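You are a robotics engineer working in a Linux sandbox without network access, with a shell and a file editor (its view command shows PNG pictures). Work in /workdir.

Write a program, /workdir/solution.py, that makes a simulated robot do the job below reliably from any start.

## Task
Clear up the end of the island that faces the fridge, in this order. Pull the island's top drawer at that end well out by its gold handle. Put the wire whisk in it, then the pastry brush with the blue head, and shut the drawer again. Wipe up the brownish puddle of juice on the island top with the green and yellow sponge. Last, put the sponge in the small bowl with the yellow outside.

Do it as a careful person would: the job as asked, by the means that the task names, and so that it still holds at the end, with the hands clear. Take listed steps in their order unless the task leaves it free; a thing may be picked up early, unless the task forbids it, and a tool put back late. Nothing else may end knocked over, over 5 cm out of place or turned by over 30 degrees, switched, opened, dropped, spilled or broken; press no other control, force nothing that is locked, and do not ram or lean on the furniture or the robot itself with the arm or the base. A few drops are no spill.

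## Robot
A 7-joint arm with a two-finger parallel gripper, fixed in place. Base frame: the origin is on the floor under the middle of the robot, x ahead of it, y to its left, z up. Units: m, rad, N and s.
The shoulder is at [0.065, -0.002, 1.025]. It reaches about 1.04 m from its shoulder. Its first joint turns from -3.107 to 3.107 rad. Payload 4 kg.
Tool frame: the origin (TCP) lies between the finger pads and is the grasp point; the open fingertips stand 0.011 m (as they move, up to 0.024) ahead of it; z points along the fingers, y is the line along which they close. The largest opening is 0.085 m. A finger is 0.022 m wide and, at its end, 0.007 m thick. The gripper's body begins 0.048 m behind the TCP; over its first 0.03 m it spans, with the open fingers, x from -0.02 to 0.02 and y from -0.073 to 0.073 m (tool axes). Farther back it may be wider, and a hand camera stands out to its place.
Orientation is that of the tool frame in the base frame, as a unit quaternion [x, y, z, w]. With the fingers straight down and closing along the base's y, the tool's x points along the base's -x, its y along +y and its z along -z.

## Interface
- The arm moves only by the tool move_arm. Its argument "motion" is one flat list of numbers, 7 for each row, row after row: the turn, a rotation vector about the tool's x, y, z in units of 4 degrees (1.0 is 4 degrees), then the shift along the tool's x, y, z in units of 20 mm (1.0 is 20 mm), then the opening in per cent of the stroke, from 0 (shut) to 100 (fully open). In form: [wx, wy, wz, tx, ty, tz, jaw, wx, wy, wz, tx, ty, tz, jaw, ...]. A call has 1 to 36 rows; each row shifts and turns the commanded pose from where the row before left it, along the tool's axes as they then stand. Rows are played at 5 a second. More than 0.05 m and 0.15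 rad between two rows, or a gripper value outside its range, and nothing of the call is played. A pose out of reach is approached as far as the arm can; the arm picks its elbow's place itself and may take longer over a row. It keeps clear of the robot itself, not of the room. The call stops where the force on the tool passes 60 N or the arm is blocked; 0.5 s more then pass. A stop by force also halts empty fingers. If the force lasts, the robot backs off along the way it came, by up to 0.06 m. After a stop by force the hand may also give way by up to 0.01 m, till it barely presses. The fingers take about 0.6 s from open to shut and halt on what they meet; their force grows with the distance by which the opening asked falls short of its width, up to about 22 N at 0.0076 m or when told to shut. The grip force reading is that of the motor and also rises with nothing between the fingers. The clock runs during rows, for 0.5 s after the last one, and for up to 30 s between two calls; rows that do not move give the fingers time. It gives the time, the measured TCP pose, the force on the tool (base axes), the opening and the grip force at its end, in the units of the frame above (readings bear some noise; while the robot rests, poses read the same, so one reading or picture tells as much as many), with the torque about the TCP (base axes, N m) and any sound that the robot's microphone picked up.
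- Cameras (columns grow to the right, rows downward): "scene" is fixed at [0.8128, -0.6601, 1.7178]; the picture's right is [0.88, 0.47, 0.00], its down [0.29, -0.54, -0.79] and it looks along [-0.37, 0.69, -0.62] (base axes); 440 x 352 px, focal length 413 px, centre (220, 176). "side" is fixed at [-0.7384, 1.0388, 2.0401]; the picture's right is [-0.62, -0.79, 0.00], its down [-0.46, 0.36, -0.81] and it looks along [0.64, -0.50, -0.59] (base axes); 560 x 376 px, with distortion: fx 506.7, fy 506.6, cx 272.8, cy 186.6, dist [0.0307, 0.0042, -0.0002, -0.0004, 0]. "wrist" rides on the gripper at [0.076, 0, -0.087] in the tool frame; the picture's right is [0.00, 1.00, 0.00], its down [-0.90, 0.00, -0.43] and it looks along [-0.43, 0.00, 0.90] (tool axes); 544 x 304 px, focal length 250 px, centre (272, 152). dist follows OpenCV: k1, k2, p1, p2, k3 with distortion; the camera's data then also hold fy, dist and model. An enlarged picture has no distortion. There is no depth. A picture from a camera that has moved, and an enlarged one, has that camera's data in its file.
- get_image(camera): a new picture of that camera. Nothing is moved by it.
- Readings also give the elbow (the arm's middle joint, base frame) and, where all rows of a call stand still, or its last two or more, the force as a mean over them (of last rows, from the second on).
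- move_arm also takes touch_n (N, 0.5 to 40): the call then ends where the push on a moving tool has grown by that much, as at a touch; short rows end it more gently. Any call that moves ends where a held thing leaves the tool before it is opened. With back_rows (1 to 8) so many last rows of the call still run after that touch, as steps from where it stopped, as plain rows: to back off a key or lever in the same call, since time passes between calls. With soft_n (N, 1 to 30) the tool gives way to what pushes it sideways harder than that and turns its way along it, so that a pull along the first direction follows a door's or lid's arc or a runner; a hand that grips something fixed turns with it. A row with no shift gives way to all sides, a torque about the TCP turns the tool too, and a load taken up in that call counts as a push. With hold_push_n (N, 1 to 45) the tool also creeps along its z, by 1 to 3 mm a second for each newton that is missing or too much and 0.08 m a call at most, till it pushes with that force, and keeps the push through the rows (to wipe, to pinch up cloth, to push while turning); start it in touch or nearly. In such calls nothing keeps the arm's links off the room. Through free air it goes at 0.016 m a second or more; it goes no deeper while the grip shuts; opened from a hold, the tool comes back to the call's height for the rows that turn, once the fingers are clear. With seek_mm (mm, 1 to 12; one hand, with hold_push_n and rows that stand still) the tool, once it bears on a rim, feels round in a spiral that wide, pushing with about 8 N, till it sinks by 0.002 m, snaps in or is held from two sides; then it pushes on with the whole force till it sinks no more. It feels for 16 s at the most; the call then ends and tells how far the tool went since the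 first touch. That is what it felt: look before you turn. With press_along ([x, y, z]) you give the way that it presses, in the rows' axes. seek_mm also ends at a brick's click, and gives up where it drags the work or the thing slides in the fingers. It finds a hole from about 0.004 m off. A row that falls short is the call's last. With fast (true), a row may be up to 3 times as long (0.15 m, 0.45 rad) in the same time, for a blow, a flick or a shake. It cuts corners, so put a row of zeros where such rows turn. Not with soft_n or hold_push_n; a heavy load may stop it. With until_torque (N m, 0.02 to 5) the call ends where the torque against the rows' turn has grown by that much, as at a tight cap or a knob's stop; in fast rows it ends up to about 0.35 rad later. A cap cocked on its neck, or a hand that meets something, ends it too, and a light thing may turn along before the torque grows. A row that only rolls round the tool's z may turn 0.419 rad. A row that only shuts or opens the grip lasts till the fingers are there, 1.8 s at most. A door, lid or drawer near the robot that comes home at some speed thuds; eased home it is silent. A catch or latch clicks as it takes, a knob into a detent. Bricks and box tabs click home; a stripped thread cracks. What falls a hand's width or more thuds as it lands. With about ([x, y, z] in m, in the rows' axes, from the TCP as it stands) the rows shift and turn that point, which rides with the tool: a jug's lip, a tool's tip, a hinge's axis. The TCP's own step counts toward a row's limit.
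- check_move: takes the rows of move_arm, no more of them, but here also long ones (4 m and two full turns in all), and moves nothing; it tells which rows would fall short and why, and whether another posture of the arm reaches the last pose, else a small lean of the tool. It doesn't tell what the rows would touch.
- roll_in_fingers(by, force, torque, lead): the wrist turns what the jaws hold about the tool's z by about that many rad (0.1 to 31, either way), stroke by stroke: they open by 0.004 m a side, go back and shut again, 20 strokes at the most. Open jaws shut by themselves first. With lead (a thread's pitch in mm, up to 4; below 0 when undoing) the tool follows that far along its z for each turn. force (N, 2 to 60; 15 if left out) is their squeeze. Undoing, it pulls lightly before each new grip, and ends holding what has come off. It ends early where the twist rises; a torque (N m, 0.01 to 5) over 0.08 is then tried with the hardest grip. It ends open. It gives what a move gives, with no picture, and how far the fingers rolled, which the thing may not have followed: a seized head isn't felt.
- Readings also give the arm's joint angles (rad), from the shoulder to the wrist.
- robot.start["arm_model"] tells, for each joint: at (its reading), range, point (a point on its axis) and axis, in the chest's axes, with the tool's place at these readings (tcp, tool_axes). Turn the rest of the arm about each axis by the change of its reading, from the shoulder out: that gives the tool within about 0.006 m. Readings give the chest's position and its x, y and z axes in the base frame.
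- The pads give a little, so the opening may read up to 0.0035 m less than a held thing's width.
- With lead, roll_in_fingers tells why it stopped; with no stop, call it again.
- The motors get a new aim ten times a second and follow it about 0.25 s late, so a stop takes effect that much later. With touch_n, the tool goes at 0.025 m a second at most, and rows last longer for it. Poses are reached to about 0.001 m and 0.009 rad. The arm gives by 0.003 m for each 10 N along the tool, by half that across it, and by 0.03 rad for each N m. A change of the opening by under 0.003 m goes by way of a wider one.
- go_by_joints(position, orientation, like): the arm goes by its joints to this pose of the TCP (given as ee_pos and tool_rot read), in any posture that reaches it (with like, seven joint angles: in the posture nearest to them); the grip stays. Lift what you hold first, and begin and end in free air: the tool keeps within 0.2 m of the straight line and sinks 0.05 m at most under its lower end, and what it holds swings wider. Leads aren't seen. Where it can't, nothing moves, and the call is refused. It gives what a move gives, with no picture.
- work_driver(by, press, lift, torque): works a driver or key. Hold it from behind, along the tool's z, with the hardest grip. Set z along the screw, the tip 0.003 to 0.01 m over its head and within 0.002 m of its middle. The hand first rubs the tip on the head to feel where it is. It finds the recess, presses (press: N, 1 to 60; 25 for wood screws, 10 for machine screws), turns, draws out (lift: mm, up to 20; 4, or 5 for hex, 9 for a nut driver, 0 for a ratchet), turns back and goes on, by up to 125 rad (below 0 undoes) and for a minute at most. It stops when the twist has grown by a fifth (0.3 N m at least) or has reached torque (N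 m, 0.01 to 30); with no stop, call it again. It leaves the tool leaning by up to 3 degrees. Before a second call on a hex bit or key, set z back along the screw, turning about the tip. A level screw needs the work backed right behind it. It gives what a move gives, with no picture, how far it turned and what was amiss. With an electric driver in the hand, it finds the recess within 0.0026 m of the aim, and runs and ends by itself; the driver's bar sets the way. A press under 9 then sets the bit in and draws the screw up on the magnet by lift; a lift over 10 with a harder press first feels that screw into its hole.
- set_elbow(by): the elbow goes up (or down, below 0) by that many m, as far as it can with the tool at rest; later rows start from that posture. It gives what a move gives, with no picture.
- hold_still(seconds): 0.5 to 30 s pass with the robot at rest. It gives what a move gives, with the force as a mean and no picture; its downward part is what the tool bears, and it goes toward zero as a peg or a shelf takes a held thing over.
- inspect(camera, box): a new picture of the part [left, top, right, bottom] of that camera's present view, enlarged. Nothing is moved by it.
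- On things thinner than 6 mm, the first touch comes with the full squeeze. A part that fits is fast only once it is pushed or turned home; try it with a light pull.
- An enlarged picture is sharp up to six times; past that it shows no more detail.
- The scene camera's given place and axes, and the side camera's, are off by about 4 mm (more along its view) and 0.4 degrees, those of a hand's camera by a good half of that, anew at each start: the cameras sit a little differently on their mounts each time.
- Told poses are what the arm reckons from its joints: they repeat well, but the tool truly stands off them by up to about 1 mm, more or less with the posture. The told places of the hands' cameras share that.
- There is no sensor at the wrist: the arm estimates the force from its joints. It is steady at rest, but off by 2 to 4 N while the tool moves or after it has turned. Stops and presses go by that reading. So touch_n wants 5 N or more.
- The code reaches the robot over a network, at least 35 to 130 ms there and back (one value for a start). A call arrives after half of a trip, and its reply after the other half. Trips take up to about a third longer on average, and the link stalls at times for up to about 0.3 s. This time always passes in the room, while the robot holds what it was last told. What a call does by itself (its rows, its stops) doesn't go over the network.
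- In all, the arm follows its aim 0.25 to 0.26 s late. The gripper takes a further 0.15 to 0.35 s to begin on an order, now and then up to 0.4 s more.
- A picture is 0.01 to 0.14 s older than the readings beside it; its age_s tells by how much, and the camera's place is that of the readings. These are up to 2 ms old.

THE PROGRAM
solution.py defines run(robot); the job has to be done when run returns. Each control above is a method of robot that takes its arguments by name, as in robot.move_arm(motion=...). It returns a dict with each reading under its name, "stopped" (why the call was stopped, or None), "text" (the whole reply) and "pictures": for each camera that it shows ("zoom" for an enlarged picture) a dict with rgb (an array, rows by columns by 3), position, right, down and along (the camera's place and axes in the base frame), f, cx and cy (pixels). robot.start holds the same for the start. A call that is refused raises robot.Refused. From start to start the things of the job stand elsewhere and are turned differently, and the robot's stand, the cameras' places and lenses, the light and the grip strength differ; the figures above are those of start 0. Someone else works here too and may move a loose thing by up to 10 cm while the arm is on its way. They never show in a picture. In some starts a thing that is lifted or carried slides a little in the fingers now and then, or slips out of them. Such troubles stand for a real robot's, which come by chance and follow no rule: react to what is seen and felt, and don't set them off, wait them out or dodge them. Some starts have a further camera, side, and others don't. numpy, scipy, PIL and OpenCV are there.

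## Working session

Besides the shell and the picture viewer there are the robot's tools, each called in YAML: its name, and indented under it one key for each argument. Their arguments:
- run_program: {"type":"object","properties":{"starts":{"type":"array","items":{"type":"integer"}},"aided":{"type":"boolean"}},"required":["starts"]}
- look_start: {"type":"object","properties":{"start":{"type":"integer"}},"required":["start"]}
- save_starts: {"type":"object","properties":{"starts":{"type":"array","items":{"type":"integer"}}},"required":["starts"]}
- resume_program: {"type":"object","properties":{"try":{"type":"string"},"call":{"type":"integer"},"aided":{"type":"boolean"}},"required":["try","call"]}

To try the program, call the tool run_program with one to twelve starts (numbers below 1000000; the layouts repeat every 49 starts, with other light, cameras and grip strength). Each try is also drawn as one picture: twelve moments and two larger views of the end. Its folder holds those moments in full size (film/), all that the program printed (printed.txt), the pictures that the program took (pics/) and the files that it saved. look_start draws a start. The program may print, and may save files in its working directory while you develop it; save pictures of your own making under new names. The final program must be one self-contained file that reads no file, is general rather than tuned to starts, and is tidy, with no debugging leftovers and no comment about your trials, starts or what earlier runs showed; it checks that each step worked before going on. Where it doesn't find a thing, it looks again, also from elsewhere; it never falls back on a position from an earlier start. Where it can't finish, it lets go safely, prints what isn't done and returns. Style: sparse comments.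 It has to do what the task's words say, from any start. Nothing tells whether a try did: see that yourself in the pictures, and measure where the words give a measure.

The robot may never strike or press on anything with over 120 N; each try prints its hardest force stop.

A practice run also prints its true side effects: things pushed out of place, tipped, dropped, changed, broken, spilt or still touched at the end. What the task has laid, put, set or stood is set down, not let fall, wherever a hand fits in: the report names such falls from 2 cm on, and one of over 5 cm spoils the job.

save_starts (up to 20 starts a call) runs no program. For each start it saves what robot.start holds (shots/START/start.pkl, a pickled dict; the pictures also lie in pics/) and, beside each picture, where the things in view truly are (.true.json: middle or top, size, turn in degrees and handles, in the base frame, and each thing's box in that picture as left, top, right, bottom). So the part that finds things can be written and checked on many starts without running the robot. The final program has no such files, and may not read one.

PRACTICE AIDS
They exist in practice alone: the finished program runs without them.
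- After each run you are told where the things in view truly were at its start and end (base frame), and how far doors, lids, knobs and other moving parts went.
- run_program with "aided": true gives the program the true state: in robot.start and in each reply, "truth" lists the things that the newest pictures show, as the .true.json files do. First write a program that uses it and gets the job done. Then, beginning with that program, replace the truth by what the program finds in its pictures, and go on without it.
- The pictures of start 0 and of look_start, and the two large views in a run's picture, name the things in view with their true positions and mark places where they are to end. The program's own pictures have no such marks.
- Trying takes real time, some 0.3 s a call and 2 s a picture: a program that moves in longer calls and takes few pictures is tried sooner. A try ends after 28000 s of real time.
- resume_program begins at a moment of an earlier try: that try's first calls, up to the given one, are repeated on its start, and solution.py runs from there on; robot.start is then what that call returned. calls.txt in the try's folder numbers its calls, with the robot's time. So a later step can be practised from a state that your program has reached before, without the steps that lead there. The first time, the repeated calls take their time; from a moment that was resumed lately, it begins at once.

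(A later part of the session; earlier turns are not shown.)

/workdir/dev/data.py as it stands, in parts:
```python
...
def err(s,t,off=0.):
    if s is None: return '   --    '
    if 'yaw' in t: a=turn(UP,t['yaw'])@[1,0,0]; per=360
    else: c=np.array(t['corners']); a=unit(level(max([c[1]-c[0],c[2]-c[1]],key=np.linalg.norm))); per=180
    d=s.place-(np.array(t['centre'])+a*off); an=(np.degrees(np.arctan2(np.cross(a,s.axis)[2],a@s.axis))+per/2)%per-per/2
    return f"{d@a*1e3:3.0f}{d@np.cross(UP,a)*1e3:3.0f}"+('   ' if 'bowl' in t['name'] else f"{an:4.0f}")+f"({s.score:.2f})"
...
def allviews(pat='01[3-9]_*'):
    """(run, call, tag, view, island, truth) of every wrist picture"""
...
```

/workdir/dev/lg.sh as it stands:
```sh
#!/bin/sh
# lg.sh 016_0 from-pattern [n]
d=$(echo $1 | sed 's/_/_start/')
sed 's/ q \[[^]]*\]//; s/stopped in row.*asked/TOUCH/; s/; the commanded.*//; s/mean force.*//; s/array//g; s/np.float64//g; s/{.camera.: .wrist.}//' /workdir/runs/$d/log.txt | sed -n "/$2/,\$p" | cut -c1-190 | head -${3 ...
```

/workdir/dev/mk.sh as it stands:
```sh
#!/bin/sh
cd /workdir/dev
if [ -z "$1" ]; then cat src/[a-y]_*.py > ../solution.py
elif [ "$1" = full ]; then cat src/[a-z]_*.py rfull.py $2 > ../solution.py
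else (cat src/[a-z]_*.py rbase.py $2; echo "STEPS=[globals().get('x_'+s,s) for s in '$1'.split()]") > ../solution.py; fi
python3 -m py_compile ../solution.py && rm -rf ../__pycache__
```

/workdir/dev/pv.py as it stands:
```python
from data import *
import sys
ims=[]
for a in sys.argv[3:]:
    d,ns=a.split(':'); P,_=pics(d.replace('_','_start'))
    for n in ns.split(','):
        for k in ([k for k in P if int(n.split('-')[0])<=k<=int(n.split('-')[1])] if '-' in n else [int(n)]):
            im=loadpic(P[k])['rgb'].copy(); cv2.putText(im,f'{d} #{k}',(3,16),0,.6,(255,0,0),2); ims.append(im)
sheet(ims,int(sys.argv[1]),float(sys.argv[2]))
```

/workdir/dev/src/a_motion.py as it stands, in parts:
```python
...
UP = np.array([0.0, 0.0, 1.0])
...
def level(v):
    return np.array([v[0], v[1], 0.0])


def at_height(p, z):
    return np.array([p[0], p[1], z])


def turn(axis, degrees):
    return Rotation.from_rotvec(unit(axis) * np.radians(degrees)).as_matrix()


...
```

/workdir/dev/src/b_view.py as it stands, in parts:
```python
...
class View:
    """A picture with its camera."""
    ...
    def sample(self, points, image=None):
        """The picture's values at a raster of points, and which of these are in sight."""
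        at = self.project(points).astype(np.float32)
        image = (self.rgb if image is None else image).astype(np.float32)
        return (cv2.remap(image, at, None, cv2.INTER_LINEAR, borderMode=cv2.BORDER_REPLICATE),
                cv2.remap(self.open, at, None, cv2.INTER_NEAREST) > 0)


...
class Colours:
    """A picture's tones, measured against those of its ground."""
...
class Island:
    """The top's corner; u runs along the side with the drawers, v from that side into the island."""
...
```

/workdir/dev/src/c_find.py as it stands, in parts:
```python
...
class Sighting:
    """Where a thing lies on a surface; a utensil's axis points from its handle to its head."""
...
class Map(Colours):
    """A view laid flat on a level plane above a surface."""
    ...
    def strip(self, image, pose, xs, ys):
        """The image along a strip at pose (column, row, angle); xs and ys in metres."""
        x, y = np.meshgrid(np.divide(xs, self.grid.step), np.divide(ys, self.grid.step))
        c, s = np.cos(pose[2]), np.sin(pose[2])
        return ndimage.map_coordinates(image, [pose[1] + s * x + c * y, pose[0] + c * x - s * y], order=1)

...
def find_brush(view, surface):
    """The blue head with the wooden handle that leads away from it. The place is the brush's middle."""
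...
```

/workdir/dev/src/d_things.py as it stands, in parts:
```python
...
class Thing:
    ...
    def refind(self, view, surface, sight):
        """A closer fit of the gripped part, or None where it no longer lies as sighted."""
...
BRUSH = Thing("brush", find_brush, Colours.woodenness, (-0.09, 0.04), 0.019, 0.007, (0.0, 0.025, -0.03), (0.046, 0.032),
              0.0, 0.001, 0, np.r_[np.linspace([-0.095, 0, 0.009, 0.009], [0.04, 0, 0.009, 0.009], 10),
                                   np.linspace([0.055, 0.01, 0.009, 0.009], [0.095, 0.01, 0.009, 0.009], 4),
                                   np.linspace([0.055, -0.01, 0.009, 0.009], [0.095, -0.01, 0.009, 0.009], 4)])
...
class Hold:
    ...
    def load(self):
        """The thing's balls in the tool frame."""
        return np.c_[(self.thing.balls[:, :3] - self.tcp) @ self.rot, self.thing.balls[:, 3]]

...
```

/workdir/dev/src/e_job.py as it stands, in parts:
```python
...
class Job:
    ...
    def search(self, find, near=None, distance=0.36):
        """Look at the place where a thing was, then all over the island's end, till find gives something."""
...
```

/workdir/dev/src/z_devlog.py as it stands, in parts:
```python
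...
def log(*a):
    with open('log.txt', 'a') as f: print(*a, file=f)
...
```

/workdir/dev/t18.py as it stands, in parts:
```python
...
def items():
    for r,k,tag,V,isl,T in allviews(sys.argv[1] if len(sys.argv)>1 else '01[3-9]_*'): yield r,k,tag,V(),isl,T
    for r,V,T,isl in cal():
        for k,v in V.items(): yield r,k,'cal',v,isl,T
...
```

```bash
cd /workdir/dev; python3 - <<'E'
import glob,re,collections
S=collections.defaultdict(list)
for f in sorted(glob.glob('/workdir/runs/01[6-9]_*/log.txt')+glob.glob('/workdir/runs/020_*/log.txt')):
    tag='';n=0
    for l in open(f):
        if l.startswith('=='): tag=l.split()[1]
        if l.startswith('#'): n=int(l.split()[0][1:])
        if '> refind' in l:
            m=re.search(r', ([\d.]+)\) [\d.]+s',l)
            if m: S[tag].append(float(m.group(1)))
            if not m or float(m.group(1))<.45: print(f.split('/')[3],n,tag,m and m.group(1),end=' | ')
print()
for t,v in S.items(): print(t,sorted(v))
E
```

```text
017_start31 47 whisk None | 018_start84 50 whisk None | 019_start95 28 x 0.44 | 020_start53 43 whisk None | 020_start53 82 brush 0.38 | 020_start73 44 whisk None | 020_start91 43 whisk None | 020_start97 68 brush 0.39 | 020_start97 92 brush None | 
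wipe [0.79, 0.79, 0.79, 0.8, 0.8, 0.81, 0.81, 0.81, 0.81, 0.81, 0.81, 0.82, 0.82, 0.82, 0.82, 0.82, 0.82, 0.82, 0.82, 0.83, 0.83, 0.83, 0.83, 0.83, 0.84, 0.84, 0.84, 0.86, 0.86, 0.86, 0.86, 0.87, 0.87, 0.87, 0.87]
bowl [0.87, 0.88, 0.89]
whisk [0.54, 0.59, 0.6, 0.6, 0.64, 0.64, 0.64, 0.64, 0.69, 0.69, 0.69, 0.69, 0.69, 0.71, 0.71, 0.71, 0.72, 0.72, 0.73, 0.73, 0.74, 0.74, 0.75, 0.75, 0.76, 0.76, 0.78]
brush [0.38, 0.39, 0.46, 0.48, 0.56, 0.62, 0.66, 0.74, 0.75, 0.77, 0.77, 0.78, 0.78, 0.78, 0.78, 0.79, 0.8, 0.8, 0.8, 0.81, 0.81, 0.81, 0.81, 0.81, 0.81, 0.82, 0.82, 0.82, 0.83, 0.83, 0.83, 0.84, 0.84, 0.84, 0.84, 0.84, 0.84, 0.84, 0.84, 0.85]
put [0.83, 0.83, 0.83, 0.83, 0.83, 0.84, 0.84]
x [0.44, 0.54, 0.54, 0.54, 0.54, 0.55, 0.56, 0.58, 0.58, 0.58, 0.59, 0.61, 0.63, 0.63, 0.64, 0.64, 0.64, 0.67, 0.71, 0.71, 0.71, 0.72, 0.73, 0.73, 0.73, 0.74, 0.74, 0.74, 0.74, 0.75, 0.76, 0.76, 0.78, 0.78, 0.78, 0.79, 0.79, 0.79, 0.79, 0.79, 0.8, 0.8, 0.8, 0.8, 0.8, 0.8, 0.81, 0.81, 0.81, 0.81, 0.81, 0.81, 0.81, 0.81, 0.81, 0.81, 0.82, 0.82, 0.82, 0.82, 0.82, 0.82, 0.82, 0.82, 0.82, 0.82, 0.83, 0.83, 0.85, 0.85, 0.85, 0.85]
```

```bash
cd /workdir/dev; python3 pv.py 2 1 020_53:43,82 020_97:68,92 018_84:50 020_73:44; grep "MOVED 4[2-5] \|MOVED 5[0-1] " ../runs/020_start53/log.txt ../runs/020_start73/log.txt ../runs/018_start84/log.txt| cut -c1-140
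```

```text
../runs/020_start53/log.txt:   MOVED 42 whisk [0.575 0.384 0.937] by [-21. -29.   0.] in tool [-56.  15.  68.] 45.0
../runs/020_start73/log.txt:   MOVED 43 whisk [0.395 0.79  0.937] by [52. 12.  0.] in tool [ 55.  31. 118.] 45.0
../runs/018_start84/log.txt:   MOVED 51 whisk [0.593 0.753 0.937] by [ 8. 18.  0.] in tool [ 55. -15. 279.] 46.0
```

View /workdir/dev/v.png

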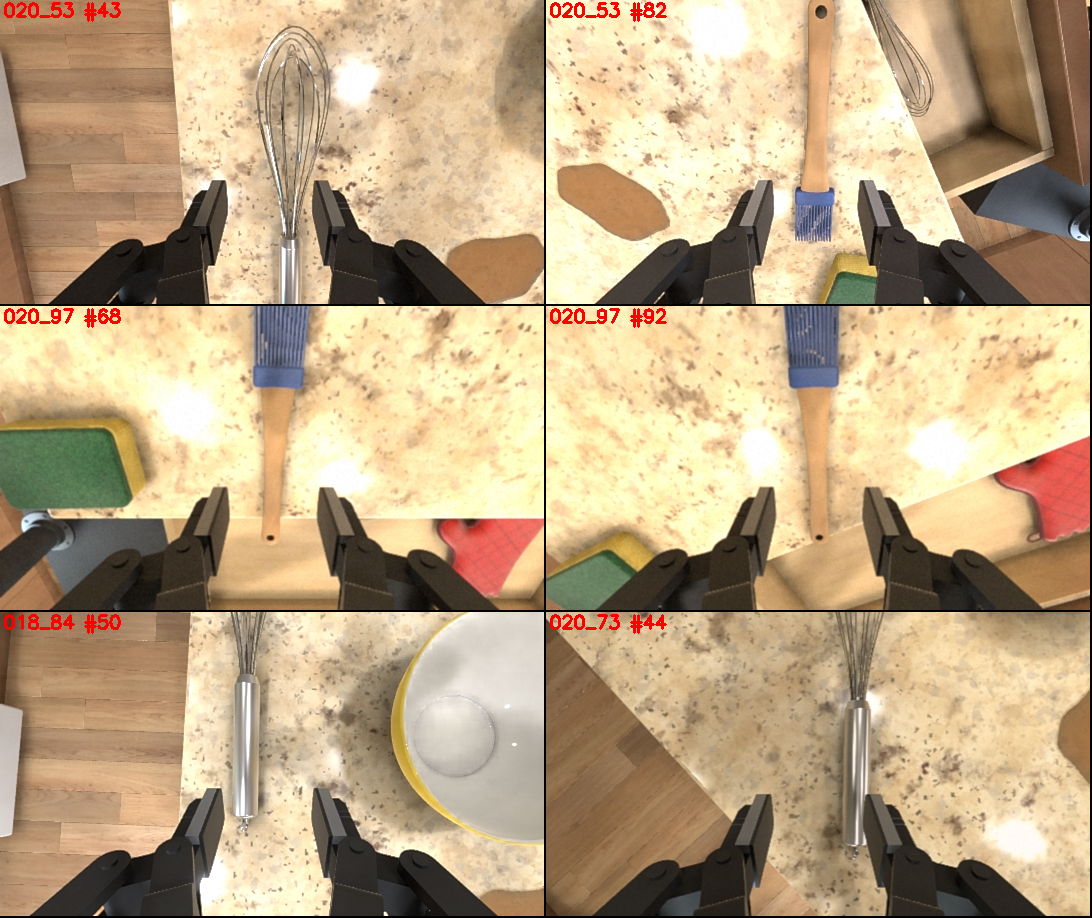

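```bash
cd /workdir/dev; cat > t25.py <<'E'
from data import *
import re
R=[]
for d in sorted(glob.glob('/workdir/runs/01[6-8]_*')+glob.glob('/workdir/runs/020_*')):
    n=os.path.basename(d); lg=open(d+'/log.txt').read()
    ks=[int(x) for x in re.findall(r'#(\d+) get_image[^\n]*\n(?:   MOVED[^\n]*\n)*   > refind',lg)]
    for r,k,tag,V,isl,T in allviews(n):
        if tag=='brush' and k in ks:
            t=T['pastry brush']; s=Sighting(at_height(t['centre'],isl.top),turn(UP,t['yaw'])@[1,0,0]); v=V(w=.046)
            R.append((r,k,v.__dict__,(isl.corner,isl.u),s.place,s.axis))
pickle.dump(R,open('/tmp/br.pkl','wb'))
E
python3 t25.py; cat > t26.py <<'E'
from data import *
def own(self):
    return np.clip((self.red - 0.02) / 0.07, 0, 1)
def soft(self): return np.clip(self.red/0.15,0,1)
def soft2(self): return np.clip(self.red/0.15,0,1.5)
for r,k,vd,ii,p,a in pickle.load(open('/tmp/br.pkl','rb')):
    v=View.__new__(View); v.__dict__=vd; isl=Island(*ii); s=Sighting(p,a)
    f=Map(v,isl,.007,.001,p,.16); pose=[*f.grid.half,np.arctan2(a@isl.v,a@isl.u)]; xs=np.linspace(-.05,.04,30)
    print(r,k,'in %.2f by %.2f'%(f.strip(f.red,pose,xs,[-.005,0,.005]).mean(),f.strip(f.red,pose,xs,[-.014,.014]).mean()),end=' ')
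    for sh in (own,soft,soft2):
        BRUSH.shade=sh; o=BRUSH.refind(v,isl,s)
        print('|', 'None' if o is None else '%.2f %4.1f %4.1f'%(o.score,(o.place-p)@np.cross(UP,a)*1e3,np.degrees(np.cross(a,o.axis)[2])),end=' ')
    print()
E
python3 t26.py
```

```text
017_21 64 in 0.13 by -0.01 | 0.81 -0.3  0.1 | 0.68 -0.4 -0.0 | 0.69 -0.4  0.0 
017_28 63 in 0.13 by 0.00 | 0.83  0.8  0.4 | 0.68  0.9  0.5 | 0.69  0.9  0.5 
017_31 88 in 0.12 by -0.00 | 0.84 -0.5  0.0 | 0.67 -0.3  0.0 | 0.68 -0.3  0.0 
017_34 75 in 0.12 by 0.00 | 0.84  0.8  0.4 | 0.66  0.8  0.3 | 0.66  0.8  0.3 
017_44 70 in 0.17 by 0.05 | 0.62  0.2  0.6 | 0.63  0.1  0.4 | 0.78 -0.1  0.3 
017_5 61 in 0.13 by -0.03 | 0.82  1.2  0.6 | 0.67  1.1  0.7 | 0.68  1.1  0.7 
017_5 77 in 0.12 by -0.02 | 0.83  1.3  0.1 | 0.69  1.4  0.2 | 0.69  1.4  0.2 
017_5 90 in 0.13 by 0.00 | 0.80  1.5  0.1 | 0.66  1.6  0.1 | 0.67  1.6  0.1 
017_5 100 in 0.13 by 0.02 | 0.80  0.8  0.5 | 0.65  0.8  0.5 | 0.66  0.8  0.5 
017_7 64 in 0.12 by 0.01 | 0.84  0.2  0.2 | 0.62  0.1  0.1 | 0.62  0.1  0.1 
017_9 76 in 0.12 by 0.01 | 0.81  0.0  0.6 | 0.61  0.1  0.7 | 0.62  0.1  0.6 
018_71 69 in 0.13 by -0.00 | 0.84  0.6 -0.3 | 0.68  0.6 -0.3 | 0.68  0.6 -0.4 
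018_72 67 in 0.13 by 0.01 | 0.85  1.0 -0.5 | 0.69  1.2 -0.5 | 0.70  1.2 -0.5 
018_72 82 in 0.13 by 0.01 | 0.85  0.8 -0.3 | 0.71  0.9 -0.1 | 0.72  1.1 -0.0 
018_72 97 in 0.13 by -0.00 | 0.84  0.9  0.3 | 0.69  0.8  0.1 | 0.69  0.8  0.1 
018_75 72 in 0.13 by 0.01 | 0.78  0.2  0.7 | 0.63  0.1  0.7 | 0.63  0.1  0.7 
018_75 85 in 0.14 by 0.02 | 0.74  0.6 -0.5 | 0.65  0.6 -0.6 | 0.66  0.6 -0.5 
018_78 74 in 0.13 by 0.01 | 0.81  0.5  0.1 | 0.64  0.4  0.0 | 0.64  0.4  0.0 
018_78 84 in 0.13 by 0.01 | 0.81 -0.4 -0.1 | 0.64 -0.4 -0.2 | 0.64 -0.4 -0.1 
018_79 72 in 0.12 by 0.00 | 0.81 -2.1 -0.4 | 0.64 -2.0 -0.3 | 0.64 -2.0 -0.3 
018_82 64 in 0.12 by -0.02 | 0.78 -0.9 -0.2 | 0.64 -0.9 -0.1 | 0.64 -0.9 -0.1 
018_84 80 in 0.13 by 0.01 | 0.83 -0.0 -0.6 | 0.65 -0.0 -0.6 | 0.66 -0.0 -0.6 
018_85 63 in 0.13 by -0.01 | 0.82 -0.1 -0.2 | 0.65 -0.3 -0.2 | 0.65 -0.3 -0.2 
018_85 74 in 0.13 by -0.01 | 0.81 -0.3 -0.3 | 0.64 -0.3 -0.1 | 0.64 -0.3 -0.1 
018_89 79 in 0.19 by 0.06 | 0.56 -0.8  0.9 | 0.59 -0.9  0.7 | 0.93  0.4  1.9 
018_92 66 in 0.14 by 0.00 | 0.77 -0.6  0.1 | 0.67 -0.6  0.4 | 0.68 -0.6  0.4 
018_95 80 in 0.14 by -0.01 | 0.79  0.2  0.8 | 0.68  0.3  0.8 | 0.70  0.4  1.0 
020_53 71 in 0.18 by 0.04 | 0.46 -1.1 -2.8 | 0.57 -0.8 -0.7 | 0.72 -1.2 -0.9 
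020_53 82 in 0.18 by 0.05 | 0.40 -0.3 -1.7 | 0.52 -0.8 -0.3 | 0.71 -0.9 -0.4 
020_65 69 in 0.13 by 0.00 | 0.83 -0.2 -0.4 | 0.67 -0.3 -0.5 | 0.67 -0.3 -0.5 
020_73 72 in 0.13 by 0.02 | 0.84 -0.0 -0.0 | 0.61 -0.1 -0.2 | 0.62 -0.1 -0.2 
020_73 84 in 0.13 by 0.02 | 0.83  0.4  0.5 | 0.62 -0.1  0.0 | 0.62 -0.1  0.0 
020_87 64 in 0.12 by -0.01 | 0.80  0.8 -0.3 | 0.61  0.8 -0.2 | 0.61  0.8 -0.2 
020_90 69 in 0.17 by 0.01 | 0.66 -0.9  0.4 | 0.66 -0.7  0.5 | 0.76 -0.6  0.6 
020_91 69 in 0.17 by 0.05 | 0.48 -0.5  0.4 | 0.57 -0.5  0.3 | 0.70 -0.3  0.4 
020_92 67 in 0.14 by 0.00 | 0.78 -1.0  0.2 | 0.67 -0.9  0.4 | 0.67 -0.9  0.4 
020_96 66 in 0.13 by -0.03 | 0.82 -1.4  0.1 | 0.69 -1.6 -0.0 | 0.69 -1.6 -0.0 
020_97 68 in 0.20 by 0.03 | 0.39  1.4  1.8 | 0.58  0.2 -0.4 | 0.80  0.2 -0.5 
020_97 81 in 0.13 by 0.01 | 0.78  0.6  0.4 | 0.60  0.6  0.4 | 0.61  0.6  0.4 
020_97 92 in 0.19 by 0.07 | None | 0.39 -0.3 -1.2 | 0.60  0.0 -0.8 
020_97 96 in 0.13 by 0.01 | 0.75  0.3 -0.3 | 0.57  0.4 -0.3 | 0.57  0.4 -0.3 
```

```bash
cd /workdir/dev; cat t18.py; cat > t27.py <<'E'
from data import *
import sys
def own(self): return np.clip((self.red - 0.02) / 0.07, 0, 1)
def soft2(self): return np.clip(self.red/0.13,0,1.5)
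st={0:[],1:[]}
for r,k,tag,V,isl,T in allviews(sys.argv[1]):
    t=T['pastry brush']
    if tag not in('survey','brush') or 'pastry brush' not in T['_now'] or abs(t['centre'][2]-.916)>.004: continue
    v=V(); a=turn(UP,t['yaw'])@[1,0,0]
    if v.position[2]<1.18 or not v.sample(np.array(t['centre'])+np.linspace(-.1,.1,9)[None,:,None]*a)[1].all(): continue
    o=[]
    for i,sh in enumerate((own,soft2)):
        Colours.woodenness=sh; s=find_brush(v,isl); o.append(s)
        st[i].append([np.nan]*2 if s is None else [np.linalg.norm(level(s.place-t['centre']))*1e3,abs(np.degrees(np.cross(a,s.axis)[2]))])
    if any(not(x[-1][0]<5 and x[-1][1]<2.5) for x in st.values()): print(r,k,err(o[0],t),err(o[1],t))
for i in st: print(len(st[i]),np.isnan(st[i]).sum()//2,np.nanmean(st[i],0),np.nanmax(st[i],0))
E
python3 t27.py '01[78]_*' > /tmp/a.txt & python3 t27.py '020_*'; wait; cat /tmp/a.txt
```

```text
from data import *
import sys
from multiprocessing import Pool
def items():
    for r,k,tag,V,isl,T in allviews(sys.argv[1] if len(sys.argv)>1 else '01[3-9]_*'): yield r,k,tag,V(),isl,T
    for r,V,T,isl in cal():
        for k,v in V.items(): yield r,k,'cal',v,isl,T
out=[]
for r,k,tag,v,isl,T in items():
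    if v.position[2]>1.15 and v.axes[2,2]<-.6: out.append((r,k,tag,v.__dict__,(isl.corner,isl.u),T))
pickle.dump(out,open('/tmp/views.pkl','wb')); print(len(out))
020_49 10  -0 -0   3(1.30)  -0 -0   3(1.27)
020_53 7  -1  5   0(0.98)  -4  2   2(1.37)
020_90 67  -2  1   2(1.38)  -2  1   3(1.32)
020_91 67  -1  0  -3(1.09)  -2  2   2(1.37)
020_96 64  -2  1   4(1.01)  -3  1   3(1.45)
020_97 79  -3  2   2(1.37)  -3  2   3(1.29)
020_97 94  -0  0   4(1.03)  -2  2   2(1.25)
34 0 [2.612 1.384] [5.548 4.4  ]
34 0 [2.669 1.505] [4.521 2.737]
017_44 5  -8  0   2(1.10)  -7  0   2(1.15)
018_73 11  -4  3   1(1.38)  -4  4   2(1.28)
018_78 11  -3  0   2(1.38)  -3  0   3(1.35)
018_79 8  -1 -1   3(1.27)  -0 -0   3(1.27)
018_89 8  -1 -2   2(1.32)  -5 -2   2(1.53)
018_89 12  -3  2   3(1.16)  -5  2   2(1.52)
018_89 15  -4 -0   3(1.28)  -5 -1   3(1.47)
018_89 75    --        --    
018_89 77  -6  2   2(1.23)  -7  2   2(1.48)
018_95 11  -1  3   5(1.10)  -0  0   2(1.56)
018_95 78  -6  3   3(1.15)  -5  2   3(1.42)
68 1 [3.147 1.438] [7.503 5.255]
68 1 [3.125 1.557] [6.686 2.901]
```

```bash
cd /workdir/dev; sed -i 's|return np.clip((self.red - 0.02) / 0.07, 0, 1)|return np.clip(self.red / 0.13, 0, 1.5)|' src/b_view.py; ./mk.sh full
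```

```text
(no output)
```

run_program:
  starts: [102,103,105,106,109,110,112,113,119,120,121,122]
  aided: true

```text
start 102: the program ran to its end; ended at 274 s after 119 calls; force stops 0; side effects: none; picture: runs/021_start102/film.png
truly, at the start (base frame, m): left top drawer middle [0.722, 0.061, 0.766], slid to 0.0 (shut 0.0, open 0.46); whisk middle [0.629, 0.46, 0.937], turned 45.0 degrees; pastry brush middle [0.498, 0.089, 0.916], turned 109.0 degrees; sponge middle [0.409, 0.246, 0.926]; cereal bowl middle [0.842, 0.284, 0.944], turned -121.0 degrees
truly, at the end (base frame, m): left top drawer middle [0.722, 0.061, 0.766], slid to 0.0 (shut 0.0, open 0.46); whisk middle [0.563, 0.122, 0.769], turned 134.0 degrees; pastry brush middle [0.661, -0.009, 0.748], turned -45.0 degrees; sponge middle [0.849, 0.286, 0.952]; cereal bowl middle [0.842, 0.284, 0.944], turned -121.0 degrees; lemon middle [1.039, 0.262, 0.938], turned -45.0 degrees; kitchen scale middle [1.018, 0.071, 0.919], turned -45.0 degrees; water jug middle [1.075, 0.411, 1.015], turned -105.0 degrees; serving bowl middle [0.898, 0.587, 0.96], turned -45.0 degrees; apple middle [0.868, 0.604, 0.955], turned -45.0 degrees; orange middle [0.936, 0.579, 0.956], turned -6.0 degrees; kitchen scale tare button middle [0.996, -0.029, 0.929], slid to -0.0 (shut 0.0, open 0.002)
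truly, parts that move: left top drawer slides from 0 (shut) to 460 (open) mm: 0 at the start, 0 to 197.1 on the way, 0 at the end; kitchen scale tare button slides from 0 (shut) to 2 (open) mm: -0 at the start, -0 to -0 on the way, -0 at the end; right pantry door turns from 0 (shut) to 105 (open) degrees: 0 at the start, 0 to 0 on the way, 0 at the end; left pantry door turns from 0 (shut) to 95 (open) degrees: 0 at the start, 0 to 0 on the way, 0 at the end; dial turns from 0 (shut) to 355 (open) degrees: 0 at the start, 0 to 0 on the way, 0 at the end
15 18 22 24 12 18 10 All done.

start 103: the program ran to its end; ended at 276 s after 123 calls; force stops 0; side effects: none; picture: runs/021_start103/film.png
truly, at the start (base frame, m): left top drawer middle [0.518, 0.604, 0.766], slid to 0.0 (shut 0.0, open 0.46); whisk middle [0.17, 0.82, 0.937], turned 90.0 degrees; pastry brush middle [0.319, 0.469, 0.916], turned 13.0 degrees; sponge middle [0.236, 0.576, 0.926]; cereal bowl middle [0.318, 0.855, 0.944], turned 117.0 degrees
truly, at the end (base frame, m): left top drawer middle [0.518, 0.603, 0.766], slid to 0.0008 (shut 0.0, open 0.46); whisk middle [0.323, 0.526, 0.769], turned 180.0 degrees; pastry brush middle [0.521, 0.504, 0.748], turned -1.0 degrees; sponge middle [0.321, 0.861, 0.951]; cereal bowl middle [0.318, 0.855, 0.944], turned 117.0 degrees; apple middle [0.237, 1.091, 0.955], turned 0.0 degrees; serving bowl middle [0.27, 1.1, 0.96], turned 0.0 degrees; orange middle [0.303, 1.121, 0.956], turned 39.0 degrees; lemon middle [0.6, 0.97, 0.938], turned 0.0 degrees
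truly, parts that move: left top drawer slides from 0 (shut) to 460 (open) mm: 0 at the start, 0 to 182.5 on the way, 0.8 at the end; left pantry door turns from 0 (shut) to 95 (open) degrees: 0 at the start, 0 to 0 on the way, 0 at the end; right pantry door turns from 0 (shut) to 105 (open) degrees: 0 at the start, 0 to 0 on the way, 0 at the end; kitchen scale tare button slides from 0 (shut) to 2 (open) mm: -0 at the start, -0 to -0 on the way, -0 at the end
17 21 19 21 10 23 12 All done.

start 105: the program ran to its end; ended at 318 s after 147 calls; force stops 0; side effects: none; picture: runs/021_start105/film.png
truly, at the start (base frame, m): left top drawer middle [0.518, 0.604, 0.766], slid to 0.0 (shut 0.0, open 0.46); whisk middle [0.17, 0.82, 0.937], turned 90.0 degrees; pastry brush middle [0.172, 0.464, 0.916], turned -27.0 degrees; sponge middle [0.276, 0.6, 0.926]; cereal bowl middle [0.312, 0.86, 0.944], turned 97.0 degrees
truly, at the end (base frame, m): left top drawer middle [0.518, 0.604, 0.766], slid to 0.0 (shut 0.0, open 0.46); whisk middle [0.328, 0.528, 0.769], turned 179.0 degrees; pastry brush middle [0.526, 0.505, 0.748], turned 1.0 degrees; sponge middle [0.313, 0.863, 0.951]; cereal bowl middle [0.312, 0.86, 0.944], turned 97.0 degrees; apple middle [0.237, 1.091, 0.955], turned 0.0 degrees; serving bowl middle [0.27, 1.1, 0.96], turned 0.0 degrees; orange middle [0.303, 1.121, 0.956], turned 39.0 degrees
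truly, parts that move: left top drawer slides from 0 (shut) to 460 (open) mm: 0 at the start, 0 to 182.5 on the way, 0 at the end; right pantry door turns from 0 (shut) to 105 (open) degrees: 0 at the start, 0 to 0 on the way, 0 at the end; left pantry door turns from 0 (shut) to 95 (open) degrees: 0 at the start, 0 to 0 on the way, 0 at the end; kitchen scale tare button slides from 0 (shut) to 2 (open) mm: -0 at the start, -0 to -0 on the way, -0 at the end
21 33 33 22 9 19 10 All done.

start 106: the program ran to its end; ended at 300 s after 134 calls; force stops 0; side effects: none; picture: runs/021_start106/film.png
truly, at the start (base frame, m): left top drawer middle [0.568, 0.554, 0.766], slid to 0.0 (shut 0.0, open 0.46); whisk middle [0.22, 0.77, 0.937], turned 90.0 degrees; pastry brush middle [0.323, 0.444, 0.916], turned 2.0 degrees; sponge middle [0.216, 0.553, 0.926]; cereal bowl middle [0.448, 0.812, 0.944], turned -86.0 degrees
truly, at the end (base frame, m): left top drawer middle [0.568, 0.554, 0.766], slid to 0.0001 (shut 0.0, open 0.46); whisk middle [0.482, 0.668, 0.769], turned 179.0 degrees; pastry brush middle [0.469, 0.458, 0.748], turned 0.0 degrees; sponge middle [0.459, 0.831, 0.959]; cereal bowl middle [0.448, 0.812, 0.944], turned -86.0 degrees; lemon middle [0.65, 0.92, 0.938], turned 0.0 degrees; apple middle [0.287, 1.041, 0.955], turned 0.0 degrees; serving bowl middle [0.32, 1.05, 0.96], turned 0.0 degrees; orange middle [0.353, 1.071, 0.956], turned 39.0 degrees; water jug middle [0.57, 1.05, 1.015], turned -60.0 degrees; kitchen scale middle [0.77, 0.77, 0.919], turned 0.0 degrees
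truly, parts that move: left top drawer slides from 0 (shut) to 460 (open) mm: 0 at the start, 0 to 398.5 on the way, 0.1 at the end; kitchen scale tare button slides from 0 (shut) to 2 (open) mm: -0 at the start, -0 to -0 on the way, -0 at the end; right pantry door turns from 0 (shut) to 105 (open) degrees: 0 at the start, 0 to 0 on the way, 0 at the end; left pantry door turns from 0 (shut) to 95 (open) degrees: 0 at the start, 0 to 0 on the way, 0 at the end; dial turns from 0 (shut) to 355 (open) degrees: 0 at the start, 0 to 0 on the way, 0 at the end
18 23 22 20 15 26 10 All done.

start 109: the program ran to its end; ended at 315 s after 131 calls; force stops 0; side effects: none; picture: runs/021_start109/film.png
truly, at the start (base frame, m): left top drawer middle [0.793, -0.151, 0.766], slid to 0.0 (shut 0.0, open 0.46); whisk middle [0.622, 0.21, 0.937], turned 41.0 degrees; pastry brush middle [0.595, -0.059, 0.916], turned 141.0 degrees; sponge middle [0.535, -0.148, 0.926]; cereal bowl middle [0.832, 0.142, 0.944], turned -68.0 degrees
truly, at the end (base frame, m): left top drawer middle [0.793, -0.151, 0.766], slid to 0.0 (shut 0.0, open 0.46); whisk middle [0.763, 0.046, 0.769], turned -45.0 degrees; pastry brush middle [0.6, -0.098, 0.748], turned 135.0 degrees; sponge middle [0.832, 0.141, 0.95]; cereal bowl middle [0.832, 0.142, 0.944], turned -68.0 degrees; apple middle [0.939, 0.392, 0.955], turned -45.0 degrees; serving bowl middle [0.969, 0.375, 0.96], turned -45.0 degrees; orange middle [1.007, 0.367, 0.956], turned -6.0 degrees; lemon middle [1.11, 0.05, 0.938], turned -45.0 degrees; water jug middle [1.145, 0.198, 1.015], turned -105.0 degrees
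truly, parts that move: left top drawer slides from 0 (shut) to 460 (open) mm: 0 at the start, 0 to 401.4 on the way, 0 at the end; kitchen scale tare button slides from 0 (shut) to 2 (open) mm: -0 at the start, -0 to -0 on the way, -0 at the end; left pantry door turns from 0 (shut) to 95 (open) degrees: 0 at the start, 0 to 0 on the way, 0 at the end; right pantry door turns from 0 (shut) to 105 (open) degrees: 0 at the start, 0 to 0 on the way, 0 at the end
18 22 24 25 11 21 10 All done.

start 110: the program ran to its end; ended at 294 s after 128 calls; force stops 0; side effects: none; picture: runs/021_start110/film.png
truly, at the start (base frame, m): left top drawer middle [0.618, 0.504, 0.766], slid to 0.0 (shut 0.0, open 0.46); whisk middle [0.27, 0.72, 0.937], turned 90.0 degrees; pastry brush middle [0.408, 0.36, 0.916], turned 23.0 degrees; sponge middle [0.264, 0.511, 0.926]; cereal bowl middle [0.516, 0.764, 0.944], turned 96.0 degrees
truly, at the end (base frame, m): left top drawer middle [0.618, 0.504, 0.766], slid to 0.0 (shut 0.0, open 0.46); whisk middle [0.466, 0.616, 0.769], turned 179.0 degrees; pastry brush middle [0.519, 0.407, 0.748], turned 0.0 degrees; sponge middle [0.52, 0.768, 0.951]; cereal bowl middle [0.516, 0.764, 0.944], turned 97.0 degrees; lemon middle [0.7, 0.87, 0.938], turned 0.0 degrees; apple middle [0.337, 0.991, 0.955], turned 0.0 degrees; serving bowl middle [0.37, 1.0, 0.96], turned 0.0 degrees; orange middle [0.403, 1.021, 0.956], turned 39.0 degrees; water jug middle [0.62, 1.0, 1.015], turned -60.0 degrees; kitchen scale middle [0.82, 0.72, 0.919], turned 0.0 degrees
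truly, parts that move: left top drawer slides from 0 (shut) to 460 (open) mm: 0 at the start, 0 to 396.8 on the way, 0 at the end; kitchen scale tare button slides from 0 (shut) to 2 (open) mm: -0 at the start, -0 to -0 on the way, -0 at the end; left pantry door turns from 0 (shut) to 95 (open) degrees: 0 at the start, 0 to 0 on the way, 0 at the end; right pantry door turns from 0 (shut) to 105 (open) degrees: 0 at the start, 0 to 0 on the way, 0 at the end; dial turns from 0 (shut) to 355 (open) degrees: 0 at the start, 0 to 0 on the way, 0 at the end
16 23 26 20 12 21 10 All done.

start 112: the program ran to its end; ended at 298 s after 123 calls; force stops 0; side effects: none; picture: runs/021_start112/film.png
truly, at the start (base frame, m): left top drawer middle [0.793, -0.08, 0.766], slid to 0.0 (shut 0.0, open 0.46); whisk middle [0.7, 0.318, 0.937], turned 45.0 degrees; pastry brush middle [0.643, -0.05, 0.916], turned 138.0 degrees; sponge middle [0.595, 0.122, 0.926]; cereal bowl middle [0.847, 0.204, 0.944], turned 76.0 degrees
truly, at the end (base frame, m): left top drawer middle [0.793, -0.08, 0.766], slid to 0.0 (shut 0.0, open 0.46); whisk middle [0.762, 0.106, 0.769], turned 134.0 degrees; pastry brush middle [0.623, -0.05, 0.748], turned 136.0 degrees; sponge middle [0.848, 0.204, 0.95]; cereal bowl middle [0.847, 0.204, 0.944], turned 76.0 degrees; apple middle [0.939, 0.463, 0.955], turned -45.0 degrees; serving bowl middle [0.969, 0.445, 0.96], turned -45.0 degrees; orange middle [1.007, 0.437, 0.956], turned -6.0 degrees; lemon middle [1.11, 0.12, 0.938], turned -45.0 degrees; water jug middle [1.146, 0.269, 1.015], turned -105.0 degrees
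truly, parts that move: left top drawer slides from 0 (shut) to 460 (open) mm: 0 at the start, 0 to 394.5 on the way, 0 at the end; kitchen scale tare button slides from 0 (shut) to 2 (open) mm: -0 at the start, -0 to -0 on the way, -0 at the end; left pantry door turns from 0 (shut) to 95 (open) degrees: 0 at the start, 0 to 0 on the way, 0 at the end; right pantry door turns from 0 (shut) to 105 (open) degrees: 0 at the start, 0 to 0 on the way, 0 at the end
15 21 25 19 12 21 10 All done.

start 113: the program ran to its end; ended at 299 s after 137 calls; force stops 0; side effects: none; picture: runs/021_start113/film.png
truly, at the start (base frame, m): left top drawer middle [0.418, 0.604, 0.766], slid to 0.0 (shut 0.0, open 0.46); whisk middle [0.07, 0.82, 0.937], turned 90.0 degrees; pastry brush middle [0.309, 0.501, 0.916], turned -27.0 degrees; sponge middle [0.033, 0.529, 0.926]; cereal bowl middle [0.276, 0.841, 0.944], turned -89.0 degrees
truly, at the end (base frame, m): left top drawer middle [0.418, 0.604, 0.766], slid to 0.0 (shut 0.0, open 0.46); whisk middle [0.261, 0.529, 0.769], turned 179.0 degrees; pastry brush middle [0.427, 0.504, 0.753], turned 0.0 degrees; sponge middle [0.282, 0.861, 0.959]; cereal bowl middle [0.276, 0.841, 0.944], turned -89.0 degrees; lemon middle [0.5, 0.97, 0.938], turned 0.0 degrees; apple middle [0.137, 1.091, 0.955], turned 0.0 degrees; serving bowl middle [0.17, 1.1, 0.96], turned 0.0 degrees; kitchen scale middle [0.62, 0.82, 0.919], turned 0.0 degrees
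truly, parts that move: left top drawer slides from 0 (shut) to 460 (open) mm: 0 at the start, 0 to 182.5 on the way, 0 at the end; kitchen scale tare button slides from 0 (shut) to 2 (open) mm: -0 at the start, -0 to -0 on the way, -0 at the end; left pantry door turns from 0 (shut) to 95 (open) degrees: 0 at the start, 0 to 0 on the way, 0 at the end; right pantry door turns from 0 (shut) to 105 (open) degrees: 0 at the start, 0 to 0 on the way, 0 at the end
20 24 26 22 11 24 10 All done.

start 119: the program ran to its end; ended at 261 s after 112 calls; force stops 0; side effects: none; picture: runs/021_start119/film.png
truly, at the start (base frame, m): left top drawer middle [0.793, 0.062, 0.766], slid to 0.0 (shut 0.0, open 0.46); whisk middle [0.677, 0.456, 0.937], turned -118.0 degrees; pastry brush middle [0.527, 0.224, 0.916], turned 70.0 degrees; sponge middle [0.65, 0.113, 0.926]; cereal bowl middle [0.843, 0.356, 0.944], turned 116.0 degrees
truly, at the end (base frame, m): left top drawer middle [0.793, 0.062, 0.766], slid to 0.0 (shut 0.0, open 0.46); whisk middle [0.677, 0.456, 0.937], turned -118.0 degrees; pastry brush middle [0.665, 0.177, 0.748], turned 135.0 degrees; sponge middle [0.852, 0.361, 0.953]; cereal bowl middle [0.843, 0.356, 0.944], turned 116.0 degrees; apple middle [0.939, 0.604, 0.955], turned -45.0 degrees; serving bowl middle [0.969, 0.587, 0.96], turned -45.0 degrees; orange middle [1.007, 0.579, 0.956], turned -6.0 degrees; lemon middle [1.11, 0.262, 0.938], turned -45.0 degrees; water jug middle [1.145, 0.411, 1.015], turned -105.0 degrees
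truly, parts that move: left top drawer slides from 0 (shut) to 460 (open) mm: 0 at the start, 0 to 296.9 on the way, 0 at the end; kitchen scale tare button slides from 0 (shut) to 2 (open) mm: -0 at the start, -0 to -0 on the way, -0 at the end; right pantry door turns from 0 (shut) to 105 (open) degrees: 0 at the start, 0 to 0 on the way, 0 at the end; left pantry door turns from 0 (shut) to 95 (open) degrees: 0 at the start, 0 to 0 on the way, 0 at the end
16 20 19 19 11 18 9 Not done: putting the whisk in the drawer (the whisk is not seen in the drawer)

start 120: the program ran to its end; ended at 870 s after 502 calls; force stops 0; side effects: none; picture: runs/021_start120/film.png
truly, at the start (base frame, m): left top drawer middle [0.722, 0.203, 0.766], slid to 0.0 (shut 0.0, open 0.46); whisk middle [0.633, 0.589, 0.937], turned -144.0 degrees; pastry brush middle [0.384, 0.294, 0.916], turned 146.0 degrees; sponge middle [0.449, 0.455, 0.926]; cereal bowl middle [0.802, 0.432, 0.944], turned 142.0 degrees
truly, at the end (base frame, m): left top drawer middle [0.722, 0.203, 0.766], slid to 0.0 (shut 0.0, open 0.46); whisk middle [0.665, 0.555, 0.928], turned -137.0 degrees; pastry brush middle [0.629, 0.165, 0.748], turned 134.0 degrees; sponge middle [0.81, 0.436, 0.953]; cereal bowl middle [0.802, 0.432, 0.944], turned 142.0 degrees; lemon middle [1.039, 0.403, 0.938], turned -45.0 degrees; kitchen scale middle [1.018, 0.213, 0.919], turned -45.0 degrees; water jug middle [1.075, 0.552, 1.015], turned -105.0 degrees; serving bowl middle [0.898, 0.729, 0.96], turned -45.0 degrees; apple middle [0.868, 0.746, 0.955], turned -45.0 degrees; orange middle [0.936, 0.721, 0.956], turned -6.0 degrees; kitchen scale tare button middle [0.996, 0.113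, 0.929], slid to -0.0 (shut 0.0, open 0.002)
truly, parts that move: left top drawer slides from 0 (shut) to 460 (open) mm: 0 at the start, 0 to 197 on the way, 0 at the end; kitchen scale tare button slides from 0 (shut) to 2 (open) mm: -0 at the start, -0 to -0 on the way, -0 at the end; right pantry door turns from 0 (shut) to 105 (open) degrees: 0 at the start, 0 to 0 on the way, 0 at the end; left pantry door turns from 0 (shut) to 95 (open) degrees: 0 at the start, 0 to 0 on the way, 0 at the end; dial turns from 0 (shut) to 355 (open) degrees: 0 at the start, 0 to 0 on the way, 0 at the end
16 23 398 20 14 21 10 Not done: putting the whisk in the drawer (the whisk could not be gripped)

start 121: the program ran to its end; ended at 273 s after 120 calls; force stops 0; side effects: none; picture: runs/021_start121/film.png
truly, at the start (base frame, m): left top drawer middle [0.722, -0.08, 0.766], slid to 0.0 (shut 0.0, open 0.46); whisk middle [0.616, 0.32, 0.937], turned -161.0 degrees; pastry brush middle [0.399, 0.031, 0.916], turned 137.0 degrees; sponge middle [0.537, 0.069, 0.926]; cereal bowl middle [0.78, 0.168, 0.944], turned -111.0 degrees
truly, at the end (base frame, m): left top drawer middle [0.722, -0.08, 0.766], slid to 0.0 (shut 0.0, open 0.46); whisk middle [0.594, -0.04, 0.769], turned 138.0 degrees; pastry brush middle [0.657, -0.145, 0.748], turned 135.0 degrees; sponge middle [0.781, 0.17, 0.95]; cereal bowl middle [0.78, 0.168, 0.944], turned -111.0 degrees; apple middle [0.868, 0.463, 0.955], turned -45.0 degrees; lemon middle [1.039, 0.121, 0.938], turned -45.0 degrees; serving bowl middle [0.898, 0.446, 0.96], turned -45.0 degrees; orange middle [0.936, 0.438, 0.956], turned -6.0 degrees; water jug middle [1.075, 0.269, 1.015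], turned -105.0 degrees
truly, parts that move: left top drawer slides from 0 (shut) to 460 (open) mm: 0 at the start, 0 to 197.2 on the way, 0 at the end; kitchen scale tare button slides from 0 (shut) to 2 (open) mm: -0 at the start, -0 to -0 on the way, -0 at the end; right pantry door turns from 0 (shut) to 105 (open) degrees: 0 at the start, 0 to 0 on the way, 0 at the end; left pantry door turns from 0 (shut) to 95 (open) degrees: 0 at the start, 0 to 0 on the way, 0 at the end
19 19 18 24 12 18 10 All done.

start 122: the program ran to its end; ended at 331 s after 143 calls; force stops 0; side effects: none; picture: runs/021_start122/film.png
truly, at the start (base frame, m): left top drawer middle [0.668, 0.554, 0.766], slid to 0.0 (shut 0.0, open 0.46); whisk middle [0.342, 0.778, 0.937], turned 45.0 degrees; pastry brush middle [0.524, 0.379, 0.916], turned 166.0 degrees; sponge middle [0.296, 0.482, 0.926]; cereal bowl middle [0.599, 0.759, 0.944], turned 13.0 degrees
truly, at the end (base frame, m): left top drawer middle [0.668, 0.554, 0.766], slid to 0.0 (shut 0.0, open 0.46); whisk middle [0.55, 0.686, 0.769], turned 2.0 degrees; pastry brush middle [0.522, 0.646, 0.748], turned -180.0 degrees; sponge middle [0.607, 0.77, 0.955]; cereal bowl middle [0.598, 0.758, 0.944], turned 13.0 degrees; lemon middle [0.75, 0.92, 0.938], turned 0.0 degrees; kitchen scale middle [0.87, 0.77, 0.919], turned 0.0 degrees
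truly, parts that move: left top drawer slides from 0 (shut) to 460 (open) mm: 0 at the start, 0 to 398.5 on the way, 0 at the end; left pantry door turns from 0 (shut) to 95 (open) degrees: 0 at the start, 0 to 0 on the way, 0 at the end; right pantry door turns from 0 (shut) to 105 (open) degrees: 0 at the start, 0 to 0 on the way, 0 at the end; kitchen scale tare button slides from 0 (shut) to 2 (open) mm: -0 at the start, -0 to -0 on the way, -0 at the end; dial turns from 0 (shut) to 355 (open) degrees: 0 at the start, 0 to 0 on the way, 0 at the end
19 22 41 20 11 20 10 All done.
```

```bash
cd /workdir/dev; grep "get_image\|==" ../runs/021_start119/log.txt | cut -d' ' -f1,2 | head -22 | tr '\n' ' ' | sed 's/get_image//g'; echo; ./lg.sh 021_120 '== whisk' 70 | grep -v "rank\|follow_bowl\|go_b" | cut -c1-150; python3 pv.py 2 1 021_119:16-44 021_120:40-48
```

```text
== survey #4  #6  #9  #16  == open #22  #24  #36  == whisk #40  #42  #45  #48  #53  #55  == brush #58  #61  #65  #68  #74  
== whisk
#40 104.4 move 10  [0.6236, 0.1663, 1.12] F [-5.8, -3.4, -3.4] w 0.0853 0.1  
#42 108.5 move 12  [0.5675, 0.5335, 1.1483] F [-7.0, -3.1, -3.6] w 0.0853 0.1  
#43 get_image 
   > locate (([0.6939, 0.635 , 0.9097]), ([-0.7937, -0.6083,  0.    ]), 0.97) 2.2s
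   > resting ((0.91), (0.0)) 0.0s
#44 115.1 move 8  [0.6655, 0.615, 1.0149] F [-5.5, -3.1, -3.8] w 0.0464 0.1  
#45 get_image 
   > refind (([0.6945, 0.634 , 0.9097]), ([-0.8074, -0.59  ,  0.    ]), 0.52) 0.1s
#46 116.2 move 2  [0.6682, 0.6134, 0.9749] F [-5.8, -3.4, -3.6] w 0.0464 0.1  
#47 118.6 move 9 {'touch_n': 8} [0.6662, 0.6135, 0.935] F [0.3, 0.8, -0.8] w 0.0464 0.1  
#48 120.0 move 2  [0.6662, 0.6137, 0.9354] F [0.6, 0.5, -1.4] w 0.0205 34.6  
#49 get_image 
   > slid 0.062 0.0s
#50 121.5 move 2  [0.6662, 0.6137, 0.9353] F [-0.2, 0.2, -1.5] w 0.0459 0.2  
#51 122.7 move 3  [0.6666, 0.6139, 1.0143] F [-1.2, 1.2, -0.6] w 0.0459 0.0  
#52 125.0 move 8  [0.5762, 0.5279, 1.1479] F [2.1, 0.9, 0.1] w 0.0853 0.1  
#53 get_image 
   > locate (([0.6947, 0.6341, 0.9097]), ([-0.795 , -0.6066,  0.    ]), 0.94) 2.1s
   > resting ((0.91), (0.0)) 0.0s
#54 130.9 move 8  [0.6673, 0.6135, 1.0161] F [-0.3, 0.5, -0.4] w 0.0459 0.1  
#55 get_image 
   > refind (([0.6943, 0.6346, 0.9097]), ([-0.7987, -0.6017,  0.    ]), 0.54) 0.1s
#56 132.0 move 2  [0.6666, 0.6135, 0.9741] F [-0.9, -0.2, 0.8] w 0.0459 0.1  
#57 134.2 move 8 {'touch_n': 8} [0.6679, 0.6139, 0.935] F [1.1, -0.1, -0.1] w 0.0459 0.0  
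#58 135.6 move 2  [0.6679, 0.6139, 0.9351] F [1.4, 0.3, 0.3] w 0.0205 34.8  
#59 get_image 
   > slid 0.064 0.0s
#60 137.1 move 2  [0.668, 0.6139, 0.9351] F [1.5, 0.1, -0.6] w 0.0464 0.0  
#61 138.4 move 3  [0.6664, 0.6147, 1.0148] F [-0.4, 0.5, -0.8] w 0.0464 0.2  
#62 140.9 move 8  [0.5761, 0.5265, 1.1481] F [1.0, 1.8, 0.3] w 0.0853 0.1  
#63 get_image 
   > locate (([0.6947, 0.6342, 0.9097]), ([-0.7945, -0.6073,  0.    ]), 0.92) 2.4s
   > resting ((0.91), (0.0)) 0.0s
#64 147.3 move 8  [0.6689, 0.6144, 1.0154] F [0.6, 0.9, 0.6] w 0.0464 0.1  
#65 get_image 
   > refind (([0.6947, 0.6343, 0.9097]), ([-0.7978, -0.603 ,  0.    ]), 0.53) 0.1s
#66 148.5 move 2  [0.6669, 0.613, 0.9751] F [1.8, -0.2, -0.2] w 0.0464 0.0  
#67 150.9 move 9 {'touch_n': 8} [0.6682, 0.6141, 0.9339] F [0.1, -0.4, 1.2] w 0.0464 0.0  
#68 152.2 move 2  [0.6684, 0.6137, 0.9352] F [0.6, -1.1, 2.2] w 0.0205 34.4  
#69 get_image 
   > slid 0.062 0.0s
#70 153.7 move 2  [0.6684, 0.6137, 0.9341] F [-0.9, 0.9, 0.3] w 0.0464 0.1  
#71 155.0 move 3  [0.6668, 0.614, 1.0157] F [-1.8, 1.5, 1.3] w 0.0464 0.1  
#72 157.5 move 8  [0.5777, 0.5262, 1.1479] F [-1.6, -0.2, 0.3] w 0.0853 0.1  
#73 get_image 
   > locate (([0.6954, 0.6342, 0.9097]), ([-0.7951, -0.6064,  0.    ]), 0.96) 2.3s
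   > resting ((0.91), (0.0)) 0.0s
#74 164.3 move 8  [0.668, 0.6141, 1.0148] F [0.3, 0.1, 0.6] w 0.0464 0.1  
#75 get_image 
   > refind (([0.6952, 0.6345, 0.9097]), ([-0.8019, -0.5974,  0.    ]), 0.53) 0.1s
#76 165.4 move 2  [0.6681, 0.6139, 0.9738] F [-2.2, 0.1, -0.8] w 0.0464 0.1  
#77 167.6 move 8 {'touch_n': 8} [0.6677, 0.6135, 0.9355] F [1.4, 0.7, 1.3] w 0.0464 0.1  
```

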